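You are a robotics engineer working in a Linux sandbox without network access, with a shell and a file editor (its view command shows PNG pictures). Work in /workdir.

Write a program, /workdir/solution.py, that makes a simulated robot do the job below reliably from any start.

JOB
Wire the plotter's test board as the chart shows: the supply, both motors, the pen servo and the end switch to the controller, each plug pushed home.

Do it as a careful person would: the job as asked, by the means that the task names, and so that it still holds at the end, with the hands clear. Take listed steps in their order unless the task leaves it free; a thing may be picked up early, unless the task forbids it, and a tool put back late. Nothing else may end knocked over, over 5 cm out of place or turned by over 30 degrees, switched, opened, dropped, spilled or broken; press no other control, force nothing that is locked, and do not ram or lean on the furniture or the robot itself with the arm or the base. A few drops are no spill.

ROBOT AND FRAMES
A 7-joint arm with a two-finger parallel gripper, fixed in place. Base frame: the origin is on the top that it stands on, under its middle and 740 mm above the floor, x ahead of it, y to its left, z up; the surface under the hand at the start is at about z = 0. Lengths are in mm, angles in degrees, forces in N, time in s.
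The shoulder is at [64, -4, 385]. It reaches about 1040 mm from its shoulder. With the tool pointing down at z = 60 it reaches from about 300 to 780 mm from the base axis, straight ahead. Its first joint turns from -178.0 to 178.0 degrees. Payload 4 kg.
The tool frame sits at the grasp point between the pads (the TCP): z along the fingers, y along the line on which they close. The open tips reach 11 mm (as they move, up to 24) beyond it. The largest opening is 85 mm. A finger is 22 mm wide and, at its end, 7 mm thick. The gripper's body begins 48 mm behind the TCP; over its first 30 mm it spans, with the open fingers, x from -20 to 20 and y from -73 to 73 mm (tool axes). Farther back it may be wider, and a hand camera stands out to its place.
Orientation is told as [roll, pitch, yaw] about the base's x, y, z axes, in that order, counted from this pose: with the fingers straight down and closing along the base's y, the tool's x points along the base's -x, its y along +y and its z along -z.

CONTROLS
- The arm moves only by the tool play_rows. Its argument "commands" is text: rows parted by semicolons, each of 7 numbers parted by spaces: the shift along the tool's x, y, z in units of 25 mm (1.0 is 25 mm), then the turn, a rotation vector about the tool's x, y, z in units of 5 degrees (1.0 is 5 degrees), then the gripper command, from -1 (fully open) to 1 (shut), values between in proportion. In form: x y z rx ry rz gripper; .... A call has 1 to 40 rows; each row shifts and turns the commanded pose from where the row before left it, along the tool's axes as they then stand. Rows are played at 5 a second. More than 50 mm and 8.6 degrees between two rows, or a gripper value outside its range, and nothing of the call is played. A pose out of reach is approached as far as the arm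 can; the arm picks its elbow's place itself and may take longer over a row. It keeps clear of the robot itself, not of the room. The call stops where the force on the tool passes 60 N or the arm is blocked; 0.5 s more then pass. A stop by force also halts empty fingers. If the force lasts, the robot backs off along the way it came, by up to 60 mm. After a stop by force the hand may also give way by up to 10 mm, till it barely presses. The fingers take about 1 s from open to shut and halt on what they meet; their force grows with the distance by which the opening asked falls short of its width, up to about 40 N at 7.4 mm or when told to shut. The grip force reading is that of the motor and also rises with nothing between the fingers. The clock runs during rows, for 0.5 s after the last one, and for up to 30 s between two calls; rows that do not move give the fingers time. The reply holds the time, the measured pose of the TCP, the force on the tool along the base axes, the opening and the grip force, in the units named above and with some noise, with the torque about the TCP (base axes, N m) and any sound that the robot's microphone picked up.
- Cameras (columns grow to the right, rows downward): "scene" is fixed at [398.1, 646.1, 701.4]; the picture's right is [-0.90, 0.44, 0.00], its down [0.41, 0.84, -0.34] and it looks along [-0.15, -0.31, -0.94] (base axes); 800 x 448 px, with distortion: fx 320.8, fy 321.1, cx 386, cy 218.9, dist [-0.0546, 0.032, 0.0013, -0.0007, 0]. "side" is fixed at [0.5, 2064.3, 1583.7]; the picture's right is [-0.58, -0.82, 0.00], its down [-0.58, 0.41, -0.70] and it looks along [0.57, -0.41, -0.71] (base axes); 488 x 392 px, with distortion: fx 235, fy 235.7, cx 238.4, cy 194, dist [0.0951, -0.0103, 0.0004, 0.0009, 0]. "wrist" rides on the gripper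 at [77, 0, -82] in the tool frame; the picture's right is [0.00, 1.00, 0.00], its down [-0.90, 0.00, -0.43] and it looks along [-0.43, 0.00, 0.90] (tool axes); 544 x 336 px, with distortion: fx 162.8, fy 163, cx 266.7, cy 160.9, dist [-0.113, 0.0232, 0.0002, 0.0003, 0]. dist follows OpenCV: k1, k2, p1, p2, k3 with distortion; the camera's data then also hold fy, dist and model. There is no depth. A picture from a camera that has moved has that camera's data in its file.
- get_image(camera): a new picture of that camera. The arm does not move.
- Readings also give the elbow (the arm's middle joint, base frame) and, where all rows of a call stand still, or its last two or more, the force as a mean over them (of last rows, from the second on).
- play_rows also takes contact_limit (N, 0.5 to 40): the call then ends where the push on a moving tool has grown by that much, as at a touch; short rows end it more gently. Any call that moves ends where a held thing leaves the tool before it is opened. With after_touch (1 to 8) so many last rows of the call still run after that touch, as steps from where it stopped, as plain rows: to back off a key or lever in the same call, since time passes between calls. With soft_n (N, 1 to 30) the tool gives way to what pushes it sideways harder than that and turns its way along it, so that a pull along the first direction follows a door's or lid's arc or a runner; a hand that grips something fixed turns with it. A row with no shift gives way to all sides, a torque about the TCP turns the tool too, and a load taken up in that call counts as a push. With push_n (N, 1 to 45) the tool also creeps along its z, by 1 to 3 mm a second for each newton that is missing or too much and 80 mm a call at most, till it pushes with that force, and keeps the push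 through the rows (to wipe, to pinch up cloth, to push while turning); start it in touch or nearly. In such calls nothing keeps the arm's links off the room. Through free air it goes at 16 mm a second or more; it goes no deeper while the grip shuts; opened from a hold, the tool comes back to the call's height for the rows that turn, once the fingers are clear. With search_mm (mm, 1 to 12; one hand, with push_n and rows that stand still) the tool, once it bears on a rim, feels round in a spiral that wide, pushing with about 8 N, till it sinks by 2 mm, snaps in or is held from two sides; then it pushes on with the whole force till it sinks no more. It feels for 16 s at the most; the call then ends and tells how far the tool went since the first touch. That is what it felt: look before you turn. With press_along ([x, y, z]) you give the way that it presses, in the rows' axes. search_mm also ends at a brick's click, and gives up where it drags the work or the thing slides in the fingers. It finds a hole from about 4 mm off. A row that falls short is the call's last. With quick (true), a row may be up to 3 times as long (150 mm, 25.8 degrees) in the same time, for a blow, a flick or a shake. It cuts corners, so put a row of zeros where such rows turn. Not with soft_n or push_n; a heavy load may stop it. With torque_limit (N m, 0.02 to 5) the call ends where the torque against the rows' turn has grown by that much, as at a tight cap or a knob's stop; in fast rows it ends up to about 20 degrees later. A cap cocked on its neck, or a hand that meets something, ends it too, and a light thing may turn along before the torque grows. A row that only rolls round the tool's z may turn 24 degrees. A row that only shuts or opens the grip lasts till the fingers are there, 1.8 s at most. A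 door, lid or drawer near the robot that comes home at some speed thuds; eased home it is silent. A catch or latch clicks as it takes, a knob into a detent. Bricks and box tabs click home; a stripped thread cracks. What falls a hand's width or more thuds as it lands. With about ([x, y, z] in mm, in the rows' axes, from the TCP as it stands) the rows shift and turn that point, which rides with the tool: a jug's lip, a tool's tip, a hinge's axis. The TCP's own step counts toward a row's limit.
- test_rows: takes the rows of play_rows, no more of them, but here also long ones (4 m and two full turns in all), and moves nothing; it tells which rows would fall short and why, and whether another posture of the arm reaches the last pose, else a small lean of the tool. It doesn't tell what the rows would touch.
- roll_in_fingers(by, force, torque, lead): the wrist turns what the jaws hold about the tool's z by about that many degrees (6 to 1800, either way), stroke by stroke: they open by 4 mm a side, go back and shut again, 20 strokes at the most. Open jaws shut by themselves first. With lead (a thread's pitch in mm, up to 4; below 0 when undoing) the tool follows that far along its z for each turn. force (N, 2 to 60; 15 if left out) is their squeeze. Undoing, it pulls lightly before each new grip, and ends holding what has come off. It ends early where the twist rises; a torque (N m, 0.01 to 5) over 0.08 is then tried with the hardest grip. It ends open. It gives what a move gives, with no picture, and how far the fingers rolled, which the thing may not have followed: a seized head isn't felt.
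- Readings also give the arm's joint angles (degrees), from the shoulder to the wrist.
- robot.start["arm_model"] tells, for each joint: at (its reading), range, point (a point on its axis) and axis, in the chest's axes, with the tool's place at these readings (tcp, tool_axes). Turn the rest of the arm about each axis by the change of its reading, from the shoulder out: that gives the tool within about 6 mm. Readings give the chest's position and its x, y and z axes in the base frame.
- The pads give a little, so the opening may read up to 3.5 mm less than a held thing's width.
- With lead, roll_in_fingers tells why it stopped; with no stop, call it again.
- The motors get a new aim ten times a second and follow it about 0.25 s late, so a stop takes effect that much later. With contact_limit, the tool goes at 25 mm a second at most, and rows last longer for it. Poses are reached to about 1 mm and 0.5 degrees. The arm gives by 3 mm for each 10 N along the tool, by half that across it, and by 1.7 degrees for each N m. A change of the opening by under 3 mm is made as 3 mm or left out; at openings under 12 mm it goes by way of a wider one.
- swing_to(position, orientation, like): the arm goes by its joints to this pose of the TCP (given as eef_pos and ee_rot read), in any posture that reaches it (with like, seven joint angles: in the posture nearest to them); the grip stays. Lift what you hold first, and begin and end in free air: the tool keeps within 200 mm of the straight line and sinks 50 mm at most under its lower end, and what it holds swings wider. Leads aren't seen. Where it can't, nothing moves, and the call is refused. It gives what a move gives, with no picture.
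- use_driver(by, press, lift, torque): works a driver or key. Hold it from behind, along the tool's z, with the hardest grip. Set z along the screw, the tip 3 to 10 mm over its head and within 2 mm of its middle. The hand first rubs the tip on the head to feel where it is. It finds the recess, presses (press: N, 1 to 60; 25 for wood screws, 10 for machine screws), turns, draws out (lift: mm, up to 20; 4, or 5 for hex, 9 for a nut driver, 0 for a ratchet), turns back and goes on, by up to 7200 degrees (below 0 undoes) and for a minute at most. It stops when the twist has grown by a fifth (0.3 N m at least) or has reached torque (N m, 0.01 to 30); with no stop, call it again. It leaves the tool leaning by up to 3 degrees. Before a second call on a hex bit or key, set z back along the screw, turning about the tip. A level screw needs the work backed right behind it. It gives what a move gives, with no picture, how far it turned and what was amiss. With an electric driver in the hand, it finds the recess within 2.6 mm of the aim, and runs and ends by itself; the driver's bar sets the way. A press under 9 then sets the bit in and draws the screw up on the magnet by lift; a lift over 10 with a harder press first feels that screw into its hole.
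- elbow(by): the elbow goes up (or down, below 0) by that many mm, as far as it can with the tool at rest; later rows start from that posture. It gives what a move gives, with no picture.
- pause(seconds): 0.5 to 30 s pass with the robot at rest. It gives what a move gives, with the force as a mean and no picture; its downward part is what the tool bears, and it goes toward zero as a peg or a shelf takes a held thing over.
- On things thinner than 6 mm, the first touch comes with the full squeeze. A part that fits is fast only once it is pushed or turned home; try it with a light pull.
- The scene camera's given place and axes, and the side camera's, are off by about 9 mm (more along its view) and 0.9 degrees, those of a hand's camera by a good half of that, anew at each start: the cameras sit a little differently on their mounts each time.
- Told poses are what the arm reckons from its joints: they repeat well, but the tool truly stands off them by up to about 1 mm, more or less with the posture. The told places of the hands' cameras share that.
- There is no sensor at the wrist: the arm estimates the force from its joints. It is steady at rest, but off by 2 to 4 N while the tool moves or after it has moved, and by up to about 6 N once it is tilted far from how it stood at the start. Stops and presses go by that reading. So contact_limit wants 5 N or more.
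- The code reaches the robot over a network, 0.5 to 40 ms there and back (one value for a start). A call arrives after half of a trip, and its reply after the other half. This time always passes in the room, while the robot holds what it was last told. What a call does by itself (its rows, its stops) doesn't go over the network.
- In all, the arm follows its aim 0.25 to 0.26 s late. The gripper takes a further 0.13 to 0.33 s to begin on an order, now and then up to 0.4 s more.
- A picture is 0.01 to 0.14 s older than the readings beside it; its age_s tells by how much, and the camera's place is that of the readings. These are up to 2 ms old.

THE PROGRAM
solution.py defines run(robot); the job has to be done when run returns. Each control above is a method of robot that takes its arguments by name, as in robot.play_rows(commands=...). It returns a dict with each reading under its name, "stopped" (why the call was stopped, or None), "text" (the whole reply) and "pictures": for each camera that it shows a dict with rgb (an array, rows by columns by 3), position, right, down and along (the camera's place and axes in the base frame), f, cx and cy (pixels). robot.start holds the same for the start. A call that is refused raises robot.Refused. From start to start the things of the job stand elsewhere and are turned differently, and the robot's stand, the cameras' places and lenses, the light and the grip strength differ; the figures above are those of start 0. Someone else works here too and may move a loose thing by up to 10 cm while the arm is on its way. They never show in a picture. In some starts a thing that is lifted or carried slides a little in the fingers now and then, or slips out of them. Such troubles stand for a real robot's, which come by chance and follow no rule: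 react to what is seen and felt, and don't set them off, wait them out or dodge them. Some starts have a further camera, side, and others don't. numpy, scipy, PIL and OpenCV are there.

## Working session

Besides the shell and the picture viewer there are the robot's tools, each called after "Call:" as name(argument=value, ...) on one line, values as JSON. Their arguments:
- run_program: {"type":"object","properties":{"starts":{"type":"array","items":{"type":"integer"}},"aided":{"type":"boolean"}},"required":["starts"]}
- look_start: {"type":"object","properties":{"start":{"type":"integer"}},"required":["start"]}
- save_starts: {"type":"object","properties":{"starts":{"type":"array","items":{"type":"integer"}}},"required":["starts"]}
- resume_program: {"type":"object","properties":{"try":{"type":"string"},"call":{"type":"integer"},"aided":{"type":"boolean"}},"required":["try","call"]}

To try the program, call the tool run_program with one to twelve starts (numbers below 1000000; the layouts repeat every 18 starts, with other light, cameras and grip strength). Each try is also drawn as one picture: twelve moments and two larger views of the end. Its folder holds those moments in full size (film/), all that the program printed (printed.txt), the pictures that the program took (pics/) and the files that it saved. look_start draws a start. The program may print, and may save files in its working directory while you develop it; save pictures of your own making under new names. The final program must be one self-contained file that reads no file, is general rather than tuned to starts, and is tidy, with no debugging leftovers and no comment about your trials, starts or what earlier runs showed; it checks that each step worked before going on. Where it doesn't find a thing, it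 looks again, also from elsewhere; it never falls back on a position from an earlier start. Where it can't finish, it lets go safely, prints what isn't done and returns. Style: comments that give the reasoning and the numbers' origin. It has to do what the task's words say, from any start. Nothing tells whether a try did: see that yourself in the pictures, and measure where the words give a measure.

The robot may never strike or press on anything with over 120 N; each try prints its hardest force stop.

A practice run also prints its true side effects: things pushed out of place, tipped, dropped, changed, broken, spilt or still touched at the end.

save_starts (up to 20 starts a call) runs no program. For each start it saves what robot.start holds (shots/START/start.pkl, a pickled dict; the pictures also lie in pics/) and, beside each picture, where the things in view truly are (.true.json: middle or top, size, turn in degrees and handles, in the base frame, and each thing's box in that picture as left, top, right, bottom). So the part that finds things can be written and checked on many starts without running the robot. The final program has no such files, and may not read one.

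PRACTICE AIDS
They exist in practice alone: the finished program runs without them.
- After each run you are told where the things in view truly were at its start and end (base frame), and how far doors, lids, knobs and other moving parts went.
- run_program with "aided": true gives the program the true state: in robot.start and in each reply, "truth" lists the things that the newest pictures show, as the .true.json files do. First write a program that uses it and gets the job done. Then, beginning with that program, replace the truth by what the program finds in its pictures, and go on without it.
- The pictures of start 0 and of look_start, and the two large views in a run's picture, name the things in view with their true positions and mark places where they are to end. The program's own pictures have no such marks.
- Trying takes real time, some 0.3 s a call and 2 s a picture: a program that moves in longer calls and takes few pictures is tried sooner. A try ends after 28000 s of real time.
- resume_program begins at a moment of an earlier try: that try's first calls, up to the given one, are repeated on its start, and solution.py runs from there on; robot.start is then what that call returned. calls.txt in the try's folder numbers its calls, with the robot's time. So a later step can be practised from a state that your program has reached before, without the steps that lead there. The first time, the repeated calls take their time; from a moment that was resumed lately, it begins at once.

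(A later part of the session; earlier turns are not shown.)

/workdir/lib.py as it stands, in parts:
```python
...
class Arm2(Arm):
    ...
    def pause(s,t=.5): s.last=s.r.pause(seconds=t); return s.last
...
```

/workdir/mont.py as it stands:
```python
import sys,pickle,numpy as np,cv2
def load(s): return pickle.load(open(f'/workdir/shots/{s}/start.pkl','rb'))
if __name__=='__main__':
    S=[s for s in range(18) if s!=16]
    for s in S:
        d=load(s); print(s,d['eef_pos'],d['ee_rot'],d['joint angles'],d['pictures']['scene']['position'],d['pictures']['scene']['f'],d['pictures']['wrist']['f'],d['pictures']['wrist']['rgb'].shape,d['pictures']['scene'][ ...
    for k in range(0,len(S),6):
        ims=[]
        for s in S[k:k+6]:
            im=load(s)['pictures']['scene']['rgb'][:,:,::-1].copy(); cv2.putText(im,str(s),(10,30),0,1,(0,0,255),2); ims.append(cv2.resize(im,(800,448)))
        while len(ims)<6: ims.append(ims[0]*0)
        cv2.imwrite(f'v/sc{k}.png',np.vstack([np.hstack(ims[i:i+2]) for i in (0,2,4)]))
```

View /workdir/v/a.png

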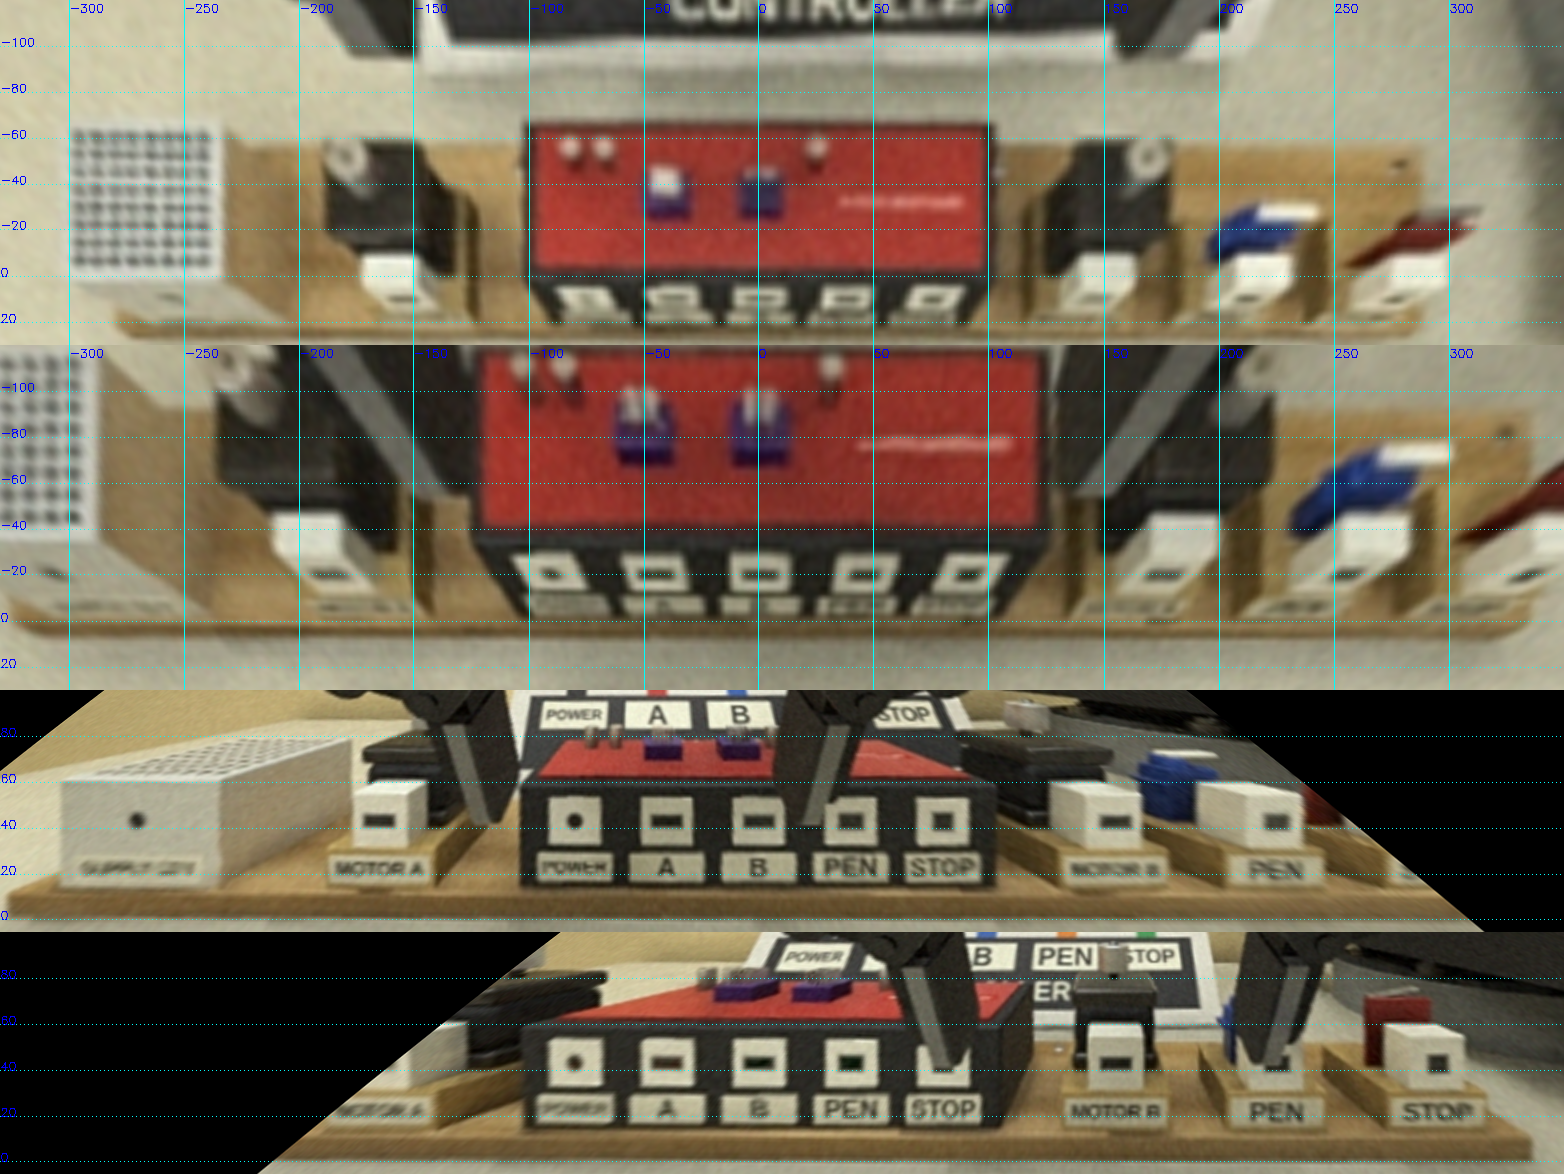

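```bash
cd /workdir; mkdir -p src; cat > src/a_core.py <<'E'
import numpy as np
import cv2
from scipy.optimize import least_squares
from scipy.spatial.transform import Rotation

UP = np.array([0.0, 0.0, 1.0])
TOOL_DOWN = np.diag([-1.0, 1.0, -1.0])   # the tool's axes at roll = pitch = yaw = 0

# Board frame: origin on the bench under the controller's middle socket, x into the
# sockets, y along the board toward the supply, z up. Sizes were triangulated with the hand camera.
SOCKET_Z = 42.5
# name: (y, width and height of the dark opening, round?)
SOCKETS = {
    "supply": (270.0, 7.5, 7.5, True),
    "motor A": (165.0, 14.0, 7.5, False),
    "controller POWER": (80.0, 7.5, 7.5, True),
    "controller A": (40.0, 14.0, 7.5, False),
    "controller B": (0.0, 14.0, 7.5, False),
    "controller PEN": (-40.0, 12.0, 8.0, False),
    "controller STOP": (-80.0, 9.5, 9.0, False),
    "motor B": (-155.0, 14.0, 7.5, False),
    "pen servo": (-225.0, 12.0, 8.0, False),
    "end switch": (-295.0, 9.5, 9.0, False),
}
LID_CENTRE = np.array([35.0, 0.0, 61.0])   # the controller's red lid
LID_SIZE = (200.0, 62.0)

SHOULDER = np.array([60.0, 0.0, 385.0])
WRIST_TO_TCP = 309.5
REACH = (262.0, 724.0)   # shoulder to wrist: 243 at the elbow's limit, 735 stretched, less a margin


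def turn(axis, degrees):
    return Rotation.from_euler(axis, degrees, degrees=True).as_matrix()


def tool_axes(yaw, pitch=0.0, roll=0.0):
    return turn("xyz", [roll, pitch, yaw]) @ TOOL_DOWN


def heading(yaw):
    return np.array([np.cos(np.radians(yaw)), np.sin(np.radians(yaw)), 0.0])


def bearing(v):
    return float(np.degrees(np.arctan2(v[1], v[0])))


def wrap(degrees):
    return (degrees + 180.0) % 360.0 - 180.0


def norm(v):
    return float(np.linalg.norm(v))


def reach_margin(p, axes):
    """How many mm the wrist stays inside the shell that the arm can reach."""
    d = norm(p - WRIST_TO_TCP * axes[:, 2] - SHOULDER)
    return min(d - REACH[0], REACH[1] - d)


def into_reach(p, axes):
    """The nearest pose at the same height and orientation that the arm can reach."""
    w = p - WRIST_TO_TCP * axes[:, 2] - SHOULDER
    r = norm(w[:2])
    lo, hi = (np.sqrt(max(d * d - w[2] ** 2, 1.0)) for d in (REACH[0] + 10, REACH[1] - 10))
    return p + np.append(w[:2] * (np.clip(r, lo, hi) / r - 1), 0.0)


class Frame:
    """An upright frame on the bench: an origin and a yaw."""

    def __init__(self, origin, yaw):
        self.origin, self.yaw = np.array(origin, float), float(yaw)
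        self.axes = turn("z", yaw)

    def to_base(self, p):
        return np.asarray(p, float) @ self.axes.T + self.origin

    def from_base(self, p):
        return (np.asarray(p, float) - self.origin) @ self.axes


class Picture:
    """A picture with its camera. `mount` corrects the told place (mm) and axes (mrad)."""

    def __init__(self, data, mount=None):
        self.rgb = np.asarray(data["rgb"])
        self.f = np.array([data["f"], data.get("fy", data["f"])], float)
        self.c = np.array([data["cx"], data["cy"]], float)
        self.dist = np.zeros(5)
        if data.get("dist") is not None:
            self.dist[:len(data["dist"])] = data["dist"]
        u, _, v = np.linalg.svd(np.array([data["right"], data["down"], data["along"]], float).T)
        self.told_axes, self.told_place = u @ v, np.array(data["position"], float)
        self.set_mount(np.zeros(6) if mount is None else mount)

    def set_mount(self, mount):
        self.place = self.told_place + self.told_axes @ mount[:3]
        self.axes = self.told_axes @ Rotation.from_rotvec(mount[3:] / 1000).as_matrix()

    def project(self, points):
        """Pixels of base-frame points; far outside the picture for what the lens can't see."""
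        q = (np.asarray(points, float) - self.place) @ self.axes
        depth = np.maximum(q[..., 2], 1e-3)
        x, y = q[..., 0] / depth, q[..., 1] / depth
        r2 = np.minimum(x * x + y * y, 25.0)
        k1, k2, p1, p2, k3 = self.dist
        k = 1 + r2 * (k1 + r2 * (k2 + r2 * k3))
        uv = np.stack([x * k + 2 * p1 * x * y + p2 * (r2 + 2 * x * x),
                       y * k + 2 * p2 * x * y + p1 * (r2 + 2 * y * y)], -1) * self.f + self.c
        return np.where(((q[..., 2] > 5) & (r2 < 5.0))[..., None], uv, -1e4)

    def sees(self, points, border=2):
        uv = self.project(points)
        return ((uv >= border) & (uv <= np.array(self.rgb.shape[1::-1]) - 1 - border)).all(-1)

    def sample(self, points, image=None, how=cv2.INTER_LINEAR):
        """What the picture shows at a 2-D array of base-frame points."""
        uv = self.project(points).astype(np.float32)
        return cv2.remap(self.rgb if image is None else image, uv[..., 0], uv[..., 1], how)


def plane_grid(origin, a_axis, a_values, b_axis, b_values):
    """Points of a plane: rows follow the a axis, columns the b axis."""
    return origin + a_values[:, None, None] * a_axis + b_values[None, :, None] * b_axis


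class Arm:
    """Absolute moves on top of the relative rows; keeps the commanded pose and what was heard."""

    def __init__(self, robot):
        self.robot = robot
        self.state = robot.start
        self.opening = float(self.state["gripper_width"])
        self.mount = np.zeros(6)
        self.heard = []
        self.resync()

    @property
    def p(self):
        return np.array(self.state["eef_pos"], float)

    @property
    def axes(self):
        roll, pitch, yaw = self.state["ee_rot"]
        return tool_axes(yaw, pitch, roll)

    @property
    def force(self):
        return np.array(self.state.get("mean force", self.state["force"]), float)

    @property
    def width(self):
        return float(self.state["gripper_width"])

    def resync(self):
        self.aim, self.aim_axes = self.p, self.axes

    def note(self, reply):
        self.state = reply
        if reply.get("heard"):
            self.heard.append(str(reply["heard"]))
        return reply

    def move(self, p=None, axes=None, opening=None, step=40.0, rest=2, **options):
        """A straight move in rows of at most `step` mm, then `rest` rows to settle. True if not stopped."""
        p = self.aim if p is None else np.array(p, float)
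        axes = self.aim_axes if axes is None else axes
        if opening is not None:
            self.opening = opening
        grip = float(np.clip(1 - self.opening / 42.5, -1, 1))
        swing = Rotation.from_matrix(self.aim_axes.T @ axes).as_rotvec()
        n = int(max(1, np.ceil(norm(p - self.aim) / step), np.ceil(np.degrees(norm(swing)) / 8)))
        rows = []
        for i in range(n):
            now = self.aim_axes @ Rotation.from_rotvec(swing * i / n).as_matrix()
            rows.append([*((p - self.aim) @ now / n / 25), *(np.degrees(swing) / n / 5), grip])
        rows += [[0.0] * 6 + [grip]] * rest
        for i in range(0, len(rows), 40):
            text = "; ".join(" ".join(f"{v:.5f}" for v in row) for row in rows[i:i + 40])
            reply = self.note(self.robot.play_rows(commands=text, **options))
            if reply["stopped"] or "out of reach" in reply["text"]:
                self.resync()
                return False
        self.aim, self.aim_axes = p, axes
        return True

    def settle_at(self, p, axes, tolerance=0.35, **options):
        """A move in free air, then up to three nudges that take out the servo's error."""
        done = self.move(p, axes, **options)
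        for _ in range(3):
            off = np.degrees(Rotation.from_matrix(self.axes.T @ axes).magnitude())
            if not done or (norm(self.p - p) < tolerance and off < 0.4):
                break
            self.resync()
            done = self.move(p, axes)
        return done

    def swing(self, p, yaw):
        """To a pose with the tool down, in the plain elbow-up posture with the last joint mid-range."""
        azimuth = bearing(p - SHOULDER)
        like = [azimuth, 35.0, 0.0, 85.0, 0.0, 60.0, wrap(180 + yaw - azimuth)]
        try:
            self.note(self.robot.swing_to(position=[float(v) for v in p],
                                          orientation=[0.0, 0.0, wrap(yaw)], like=like))
            self.note(self.robot.pause(seconds=0.5))
            self.resync()
        except self.robot.Refused:
            start = bearing(-self.aim_axes[:, 0])
            # Turn the way round that keeps the last joint inside its range.
            by = like[6] - self.state["joint angles"][6] + azimuth - bearing(self.p - SHOULDER)
            by += wrap(yaw - start - by)
            for part in (1 / 3, 2 / 3, 1):
                self.move(self.aim + (p - self.aim) * part, tool_axes(start + by * part), rest=0)
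        self.move(p, tool_axes(yaw))

    def look(self):
        return Picture(self.robot.get_image(camera="wrist")["pictures"]["wrist"], self.mount)
E
cat > src/b_board.py <<'E'


def find_lid(picture):
    """The controller's red lid as (centre, bearing of its long side, misfit), or None."""
    step = 3.0
    xs, ys = np.arange(-300, 1000, step), np.arange(-1000, 1000, step)
    grid = plane_grid(LID_CENTRE[2] * UP, np.eye(3)[0], xs, np.eye(3)[1], ys)
    r, g, b = cv2.GaussianBlur(picture.sample(grid).astype(np.float32), (0, 0), 0.7).transpose(2, 0, 1)
    # Red, unlike wood or orange, has about as little green as blue.
    red = ((r > 1.55 * g) & (r > 50) & (g - b < 0.3 * (r - g))).astype(np.uint8)
    red = cv2.morphologyEx(red, cv2.MORPH_CLOSE, np.ones((3, 3), np.uint8))
    best = None
    for contour in cv2.findContours(red, cv2.RETR_EXTERNAL, cv2.CHAIN_APPROX_NONE)[0]:
        if cv2.contourArea(contour) * step ** 2 < 0.35 * LID_SIZE[0] * LID_SIZE[1]:
            continue
        filled = cv2.drawContours(np.zeros_like(red), [contour], 0, 1, -1)
        cells = np.argwhere(cv2.morphologyEx(filled, cv2.MORPH_OPEN, np.ones((5, 5), np.uint8)))
        if len(cells) < 20:
            continue
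        centre, size, angle = cv2.minAreaRect((cells * step + [xs[0], ys[0]]).astype(np.float32))
        misfit = abs(max(size) / LID_SIZE[0] - 1) + abs(min(size) / LID_SIZE[1] - 1)
        if norm(centre - SHOULDER[:2]) < 900 and misfit < 0.7 and (best is None or misfit < best[2]):
            best = (np.append(centre, 0.0), angle + (90 if size[1] > size[0] else 0), misfit)
    return best


def board_from_lid(lid, toward):
    """The board frame whose y axis (to the supply) points most nearly along `toward`."""
    centre, angle, _ = lid
    yaw = angle - 90 if heading(angle) @ toward > 0 else angle + 90
    return Frame(centre - LID_CENTRE[0] * heading(yaw), wrap(yaw))


def socket_place(board, name):
    return board.to_base([0.0, SOCKETS[name][0], SOCKET_Z])


def peak(score):
    """Row and column of a score's maximum to a fraction of a cell; None if it lies on the rim."""
    i, j = np.unravel_index(score.argmax(), score.shape)
    if not (0 < i < score.shape[0] - 1 and 0 < j < score.shape[1] - 1):
        return None
    offsets = [(a - c) / (2 * min(a - 2 * score[i, j] + c, -1e-9))
               for a, c in ((score[i - 1, j], score[i + 1, j]), (score[i, j - 1], score[i, j + 1]))]
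    return i + offsets[0], j + offsets[1]


def match_on_face(picture, board, centre, pattern, step, radius):
    """Where a pattern (rows up, columns along y) lies on the sockets' face near `centre`, and how well."""
    pad = int(radius / step)
    zs, ys = ((np.arange(n + 2 * pad) - (n + 2 * pad - 1) / 2) * step for n in pattern.shape)
    grey = picture.rgb.astype(np.float32).mean(2)
    face = picture.sample(plane_grid(centre, UP, zs, board.axes[:, 1], ys), grey, cv2.INTER_CUBIC)
    score = cv2.matchTemplate(face, pattern.astype(np.float32), cv2.TM_CCOEFF_NORMED)
    at = peak(score)
    if at is None:
        return centre, 0.0
    return centre + ((at[0] - pad) * UP + (at[1] - pad) * board.axes[:, 1]) * step, float(score.max())


def opening_mask(name, z, y):
    _, width, height, is_round = SOCKETS[name]
    return np.hypot(y, z) < width / 2 if is_round else (abs(y) < width / 2) & (abs(z) < height / 2)


def find_opening(picture, board, name, radius, rim=4.0):
    """A socket's dark opening on its pale plate, as a point of the face; None if it isn't seen."""
    centre = socket_place(board, name)
    if not picture.sees(centre, 12):
        return None
    step = 0.25
    z, y = np.meshgrid(*(np.arange(-s / 2 - rim, s / 2 + rim + 0.01, step) for s in SOCKETS[name][2:0:-1]),
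                       indexing="ij")
    pattern = cv2.GaussianBlur(1 - opening_mask(name, z, y).astype(np.float32), (0, 0), 0.8 / step)
    point, score = match_on_face(picture, board, centre, pattern, step, radius)
    return point if score > 0.8 else None


def find_controller_face(picture, board):
    """The controller's row of five plates over five labels, as (shift of the face, score)."""
    z, y = np.meshgrid(np.arange(-28.0, 16.5), np.arange(-102.0, 102.5), indexing="ij")
    pattern = np.zeros(z.shape, np.float32)
    for name, (at, *_) in SOCKETS.items():
        if name.startswith("controller"):
            pattern[(abs(y - at) < 11.5) & (abs(z) < 11) & ~opening_mask(name, z, y - at)] = 1
            pattern[(abs(y - at) < 17) & (z > -27) & (z < -14)] = 0.7
    centre = board.to_base([0.0, 0.0, SOCKET_Z + z.mean()])
    point, score = match_on_face(picture, board, centre, cv2.GaussianBlur(pattern, (0, 0), 1.2), 1.0, 28)
    return point - centre, score


def fit_board(pictures, board, mount):
    """Board frame and hand-camera mount that best explain the openings in all pictures.

    Returns them with the number of openings that fit and their rms error in pixels."""
    x = np.r_[board.origin, board.yaw, mount]
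    for radius in (5.0, 2.5):
        seen = []
        for picture in pictures:
            picture.set_mount(x[4:])
            shift, score = find_controller_face(picture, board) if radius > 3 else (0.0, 0.0)
            near = Frame(board.origin + (shift if score > 0.5 else 0.0), board.yaw)
            found = {name: find_opening(picture, near, name, radius) for name in SOCKETS}
            names = [name for name in SOCKETS if found[name] is not None]
            if names:
                seen.append((picture, names, picture.project([found[name] for name in names])))
        if not seen:
            return board, mount, 0, np.inf

        def errors(x):
            frame, out = Frame(x[:3], x[3]), []
            for picture, names, uv in seen:
                picture.set_mount(x[4:])
                out.append((picture.project([socket_place(frame, name) for name in names]) - uv).ravel())
            # Weak priors, weighed against 0.25 px: the mount is off by some 5 mm and 10 mrad, the bench by 1 mm.
            return np.r_[np.concatenate(out), x[4:7] * 0.05, x[7:] * 0.025, x[2] * 0.25]

        x = least_squares(errors, x, loss="soft_l1", f_scale=0.4).x
        board = Frame(x[:3], x[3])
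    miss = np.hypot(*errors(x)[:-7].reshape(-1, 2).T)
    good = miss[miss < 1.0]
    return board, x[4:], len(good), float(np.sqrt(np.mean(good ** 2))) if len(good) else np.inf


def view_from(arm, board, place, yaw=0.0, pitch=0.0):
    """A picture with the TCP at (or as near as it gets to) a place in the board frame."""
    axes = tool_axes(board.yaw + yaw, pitch)
    arm.move(into_reach(board.to_base(place), axes), axes, rest=3)
    return arm.look()


def locate_board(arm):
    """Find the board, and calibrate the hand camera on its sockets."""
    high = 370.0   # the chart is 265 mm tall, and a swing may sink by 50 mm
    lids = [find_lid(Picture(data)) for name, data in arm.robot.start["pictures"].items() if name != "side"]
    lids = sorted((lid for lid in lids if lid), key=lambda lid: lid[2])
    arm.move(into_reach(np.append(arm.p[:2], high), tool_axes(0)), tool_axes(0), opening=85.0, rest=0)
    for azimuth in (None, 0.0, -50.0, 50.0, -100.0, 100.0):
        if azimuth is not None:
            arm.swing(np.append(SHOULDER[:2], high) + 450 * heading(azimuth), azimuth - 120)
            lids = [lid for lid in [find_lid(arm.look())] if lid]
        if not lids:
            continue
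        # The lid doesn't tell front from back; the side with the sockets shows on looking.
        outward = lids[0][0] - SHOULDER
        for toward in (outward, -outward):
            board = board_from_lid(lids[0], toward)
            arm.swing(into_reach(board.to_base([-130.0, 0.0, high]), tool_axes(0)), board.yaw)
            picture = view_from(arm, board, [-130.0, 0.0, 290.0])
            lid = find_lid(picture)
            if lid is None:
                break
            board = board_from_lid(lid, board.axes[:, 1])
            if find_controller_face(picture, board)[1] < 0.45:
                continue
            # Turns about two axes make all six of the mount's errors show.
            pictures = [view_from(arm, board, *view) for view in (
                ([-95.0, 0.0, 130.0], 0.0, -20.0), ([-60.0, -60.0, 95.0], 40.0, 0.0),
                ([-55.0, 0.0, 85.0], 0.0, 0.0), ([-60.0, 60.0, 95.0], -40.0, 0.0),
                ([-75.0, 60.0, 85.0], 0.0, -25.0))]
            for some in (pictures[:1], pictures):
                board, mount, count, rms = fit_board(some, board, np.zeros(6))
            if count >= 14 and rms < 0.5:
                arm.mount = mount
                return board
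            arm.move(np.append(arm.aim[:2], high), tool_axes(board.yaw), rest=0)
    return None
E
cat > build.py <<'E'
import glob,sys
src=''.join(open(f).read() for f in sorted(glob.glob('/workdir/src/*.py')))
open('/workdir/main.py','w').write(src)
E
cat > dev.py <<'E'
"development wrapper: records every call and reply"
import pickle,numpy as np,time
class Rec:
    def __init__(s,robot):
        s._r=robot; s.Refused=robot.Refused; s.start=robot.start; s.f=open('log.pkl','wb'); s.n=0; s.dump('start',{},robot.start); s.truth=robot.start.get('truth')
    def dump(s,name,k,r):
        r=dict(r); r['pictures']={c:dict(p) for c,p in (r.get('pictures') or {}).items()}
        pickle.dump((name,k,r),s.f); s.f.flush()
    def __getattr__(s,name):
        f=getattr(s._r,name)
        def g(**k):
            r=f(**k); s.n+=1; s.dump(name,k,r); return r
        return g
def load(run):
    out=[]
    with open(f'{run}/log.pkl','rb') as f:
        while True:
            try: out.append(pickle.load(f))
            except EOFError: return out
E
python3 build.py; python3 - <<'E'
from main import *
from mont import load
for s in range(18):
    if s==16: continue
    d=load(s); o=[]
    for c in ('scene','wrist'):
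        l=find_lid(Picture(d['pictures'][c]))
        o.append(None if l is None else (l[0][:2].round().tolist(),round(board_from_lid(l,l[0]-SHOULDER).yaw),round(l[2],2)))
    print(s,o)
E
```

```text
0 [([532.0, 156.0], -88, 0.3), ([496.0, 154.0], -90, 0.04)]
1 [([378.0, -141.0], -135, 0.02), ([383.0, -175.0], -137, 0.05)]
2 [([501.0, -217.0], -135, 0.13), ([484.0, -218.0], -136, 0.04)]
3 [([461.0, -246.0], -135, 0.04), ([458.0, -249.0], -135, 0.06)]
4 [([424.0, -219.0], -135, 0.12), ([419.0, -219.0], -135, 0.08)]
5 [([453.0, -226.0], -134, 0.04), ([460.0, -251.0], -135, 0.03)]
6 [([513.0, 240.0], -90, 0.04), ([492.0, 244.0], -90, 0.07)]
7 [([518.0, 142.0], -90, 0.28), None]
8 [([490.0, 143.0], -90, 0.09), ([504.0, 144.0], -90, 0.03)]
9 [([438.0, -156.0], -136, 0.11), ([420.0, -147.0], -135, 0.02)]
10 [([241.0, -398.0], -180, 0.08), None]
11 [([450.0, 257.0], -90, 0.07), ([452.0, 252.0], -90, 0.04)]
12 [([424.0, -258.0], -135, 0.07), ([417.0, -298.0], -135, 0.04)]
13 [([411.0, -106.0], -134, 0.06), ([421.0, -146.0], -135, 0.04)]
14 [([459.0, -208.0], -135, 0.05), ([464.0, -250.0], -135, 0.04)]
15 [([262.0, -541.0], -180, 0.25), None]
17 [([441.0, -229.0], -135, 0.03), ([461.0, -252.0], -135, 0.07)]
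```

```bash
cd /workdir; cat > solution.py <<'E'
import sys,time; sys.path.insert(0,'/workdir')
from main import *
import dev,pickle
def run(robot):
    robot=dev.Rec(robot); arm=Arm(robot)
    board=locate_board(arm)
    print('board',board.origin.round(1),round(board.yaw,2),'mount',arm.mount.round(1),'t',arm.state['time'],arm.state['joint angles'])
    print('reach',[round(reach_margin(board.to_base([-25,SOCKETS[n][0],61]),tool_axes(board.yaw))) for n in ('supply','motor A','pen servo','end switch')])
    pickle.dump((board.origin,board.yaw,arm.mount),open('cal.pkl','wb'))
    for y in (170,-170): view_from(arm,board,[-110,y,200])
    for y,x in ((-200,-110),(-70,-110),(70,-110),(220,-110)): view_from(arm,board,[x,y,100])
E
```

```text
(no output)
```

Call:
run_program(starts=[0,1,10,15], aided=true)

```text
start 0: the program ran to its end; ended at 35 s after 28 calls; force stops 0; side effects: none; picture: runs/006_start0/film.png
truly, at the start (base frame, mm): black lead middle [464.0, 360.0, 3.0]; black plug middle [449.0, 253.0, 7.0], turned 157.0 degrees; black plug middle [394.0, 278.0, 7.0], turned 156.0 degrees; red lead middle [759.0, 460.0, 2.0]; red plug middle [768.0, 353.0, 7.0], turned 168.0 degrees; red plug middle [709.0, 365.0, 7.0], turned 168.0 degrees; blue lead middle [313.0, 353.0, 3.0]; blue plug middle [280.0, 250.0, 7.0], turned 146.0 degrees; blue plug middle [230.0, 284.0, 7.0], turned 146.0 degrees; orange lead middle [740.0, 331.0, 3.0]; orange plug middle [714.0, 226.0, 7.0], turned 150.0 degrees; orange plug middle [662.0, 256.0, 7.0], turned 150.0 degrees; green lead middle [526.0, 379.0, 4.0]; green plug middle [549.0, 274.0, 7.0], turned 177.0 degrees; green plug middle [491.0, 278.0, 7.0], turned 177.0 degrees
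truly, at the end (base frame, mm): black lead middle [464.0, 360.0, 3.0]; black plug middle [449.0, 253.0, 7.0], turned 157.0 degrees; black plug middle [394.0, 278.0, 7.0], turned 156.0 degrees; red lead middle [759.0, 460.0, 2.0]; red plug middle [768.0, 353.0, 7.0], turned 168.0 degrees; red plug middle [709.0, 365.0, 7.0], turned 168.0 degrees; blue lead middle [313.0, 353.0, 3.0]; blue plug middle [280.0, 250.0, 7.0], turned 146.0 degrees; blue plug middle [230.0, 284.0, 7.0], turned 146.0 degrees; orange lead middle [740.0, 331.0, 3.0]; orange plug middle [714.0, 226.0, 7.0], turned 150.0 degrees; orange plug middle [662.0, 256.0, 7.0], turned 150.0 degrees; green lead middle [526.0, 379.0, 4.0]; green plug middle [549.0, 274.0, 7.0], turned 177.0 degrees; green plug middle [491.0, 278.0, 7.0], turned 177.0 degrees; wiring chart middle [505.0, -66.0, 133.0], turned -170.0 degrees
board [ 4.997e+02  1.838e+02 -3.000e-01] -90.13 mount [-2.3 -1.9 -2.5 -4.4 -1.6  1.1] t 20.5 [41.7, 66.6, 9.3, 60.0, 11.7, 69.6, 47.6]
reach [-16, 84, 38, -7]

start 1: the program ran to its end; ended at 41 s after 28 calls; force stops 0; side effects: none; picture: runs/006_start1/film.png
truly, at the start (base frame, mm): black lead middle [400.0, 105.0, 3.0]; black plug middle [382.0, -2.0, 7.0], turned 154.0 degrees; black plug middle [328.0, 24.0, 7.0], turned 154.0 degrees; red lead middle [776.0, -313.0, 3.0]; red plug middle [689.0, -377.0, 7.0], turned 110.0 degrees; red plug middle [669.0, -320.0, 7.0], turned 110.0 degrees; blue lead middle [351.0, 179.0, 3.0]; blue plug middle [274.0, 104.0, 7.0], turned 118.0 degrees; blue plug middle [246.0, 157.0, 7.0], turned 118.0 degrees; orange lead middle [552.0, -66.0, 3.0]; orange plug middle [555.0, -174.0, 7.0], turned 165.0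 degrees; orange plug middle [497.0, -159.0, 7.0], turned 165.0 degrees; green lead middle [488.0, -9.0, 3.0]; green plug middle [455.0, -111.0, 7.0], turned 146.0 degrees; green plug middle [405.0, -78.0, 7.0], turned 146.0 degrees; wiring chart middle [282.0, -373.0, 133.0], turned 139.0 degrees
truly, at the end (base frame, mm): black lead middle [400.0, 105.0, 3.0]; black plug middle [382.0, -2.0, 7.0], turned 154.0 degrees; black plug middle [328.0, 24.0, 7.0], turned 154.0 degrees; red lead middle [776.0, -313.0, 3.0]; red plug middle [689.0, -377.0, 7.0], turned 110.0 degrees; red plug middle [669.0, -320.0, 7.0], turned 110.0 degrees; blue lead middle [351.0, 179.0, 3.0]; blue plug middle [274.0, 104.0, 7.0], turned 118.0 degrees; blue plug middle [246.0, 157.0, 7.0], turned 118.0 degrees; orange lead middle [552.0, -66.0, 3.0]; orange plug middle [555.0, -174.0, 7.0], turned 165.0 degrees; orange plug middle [497.0, -159.0, 7.0], turned 165.0 degrees; green lead middle [488.0, -9.0, 3.0]; green plug middle [455.0, -111.0, 7.0], turned 146.0 degrees; green plug middle [405.0, -78.0, 7.0], turned 146.0 degrees; wiring chart middle [282.0, -373.0, 133.0], turned 139.0 degrees
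board [ 413.1 -152.7   -1.3] -135.04 mount [ -1.6   8.   -1.4   6.2   3.7 -15.5] t 26.8 [-4.0, 57.2, 0.7, 84.6, 21.9, 57.0, 34.3]
reach [74, 175, -48, -83]

start 10: the program ran to its end; ended at 42 s after 28 calls; force stops 0; side effects: none; picture: runs/006_start10/film.png
truly, at the start (base frame, mm): black lead middle [534.0, -364.0, 3.0]; black plug middle [431.0, -395.0, 7.0], turned 90.0 degrees; black plug middle [430.0, -335.0, 7.0], turned 90.0 degrees; red lead middle [446.0, -581.0, 3.0]; red plug middle [379.0, -665.0, 7.0], turned 125.0 degrees; red plug middle [344.0, -616.0, 7.0], turned 125.0 degrees; blue lead middle [517.0, -144.0, 3.0]; blue plug middle [422.0, -195.0, 7.0], turned 102.0 degrees; blue plug middle [410.0, -136.0, 7.0], turned 102.0 degrees; orange lead middle [489.0, -476.0, 3.0]; orange plug middle [404.0, -543.0, 7.0], turned 112.0 degrees; orange plug middle [382.0, -488.0, 7.0], turned 112.0 degrees; green lead middle [459.0, -366.0, 9.0]; green plug middle [362.0, -410.0, 7.0], turned 96.0 degrees; green plug middle [355.0, -351.0, 7.0], turned 96.0 degrees
truly, at the end (base frame, mm): black lead middle [534.0, -364.0, 3.0]; black plug middle [431.0, -395.0, 7.0], turned 90.0 degrees; black plug middle [430.0, -335.0, 7.0], turned 90.0 degrees; red lead middle [446.0, -581.0, 3.0]; red plug middle [379.0, -665.0, 7.0], turned 125.0 degrees; red plug middle [344.0, -616.0, 7.0], turned 125.0 degrees; blue lead middle [517.0, -144.0, 3.0]; blue plug middle [422.0, -195.0, 7.0], turned 102.0 degrees; blue plug middle [410.0, -136.0, 7.0], turned 102.0 degrees; orange lead middle [489.0, -476.0, 3.0]; orange plug middle [404.0, -543.0, 7.0], turned 112.0 degrees; orange plug middle [382.0, -488.0, 7.0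], turned 112.0 degrees; green lead middle [459.0, -366.0, 9.0]; green plug middle [362.0, -410.0, 7.0], turned 96.0 degrees; green plug middle [355.0, -351.0, 7.0], turned 96.0 degrees; wiring chart middle [37.0, -451.0, 133.0], turned 79.0 degrees
board [ 283.6 -399.7   -1. ] -180.1 mount [-4.2 -1.7 -3.1  7.1  1.8  9.7] t 27.7 [-43.0, 65.4, 9.9, 63.2, 9.9, 69.0, 43.6]
reach [10, 107, 43, 9]

start 15: the program ran to its end; ended at 42 s after 28 calls; force stops 0; side effects: none; picture: runs/006_start15/film.png
truly, at the start (base frame, mm): black lead middle [437.0, -310.0, 3.0]; black plug middle [347.0, -336.0, 7.0], turned 110.0 degrees; black plug middle [327.0, -280.0, 7.0], turned 110.0 degrees; red lead middle [557.0, -706.0, 2.0]; red plug middle [474.0, -776.0, 7.0], turned 114.0 degrees; red plug middle [450.0, -721.0, 7.0], turned 114.0 degrees; blue lead middle [581.0, -233.0, -1.0]; blue plug middle [487.0, -285.0, 7.0], turned 102.0 degrees; blue plug middle [474.0, -226.0, 7.0], turned 102.0 degrees; orange lead middle [461.0, -668.0, 3.0]; orange plug middle [354.0, -695.0, 7.0], turned 83.0 degrees; orange plug middle [362.0, -636.0, 7.0], turned 83.0 degrees; green lead middle [470.0, -462.0, 3.0]; green plug middle [391.0, -535.0, 7.0], turned 116.0 degrees; green plug middle [364.0, -482.0, 7.0], turned 116.0 degrees
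truly, at the end (base frame, mm): black lead middle [437.0, -310.0, 3.0]; black plug middle [347.0, -336.0, 7.0], turned 110.0 degrees; black plug middle [327.0, -280.0, 7.0], turned 110.0 degrees; red lead middle [557.0, -706.0, 2.0]; red plug middle [474.0, -776.0, 7.0], turned 114.0 degrees; red plug middle [450.0, -721.0, 7.0], turned 114.0 degrees; blue lead middle [581.0, -233.0, -1.0]; blue plug middle [487.0, -285.0, 7.0], turned 102.0 degrees; blue plug middle [474.0, -226.0, 7.0], turned 102.0 degrees; orange lead middle [461.0, -668.0, 3.0]; orange plug middle [354.0, -695.0, 7.0], turned 83.0 degrees; orange plug middle [362.0, -636.0, 7.0], turned 83.0 degrees; green lead middle [470.0, -462.0, 3.0]; green plug middle [391.0, -535.0, 7.0], turned 116.0 degrees; green plug middle [364.0, -482.0, 7.0], turned 116.0 degrees; wiring chart middle [9.0, -476.0, 133.0], turned 93.0 degrees
board [ 282.7 -499.2   -0.6] -180.03 mount [-1.4 -1.  -3.6  6.3  4.4  1.4] t 27.9 [-48.2, 77.2, 17.8, 34.5, 2.6, 83.9, 53.8]
reach [-84, 15, 108, 60]
```

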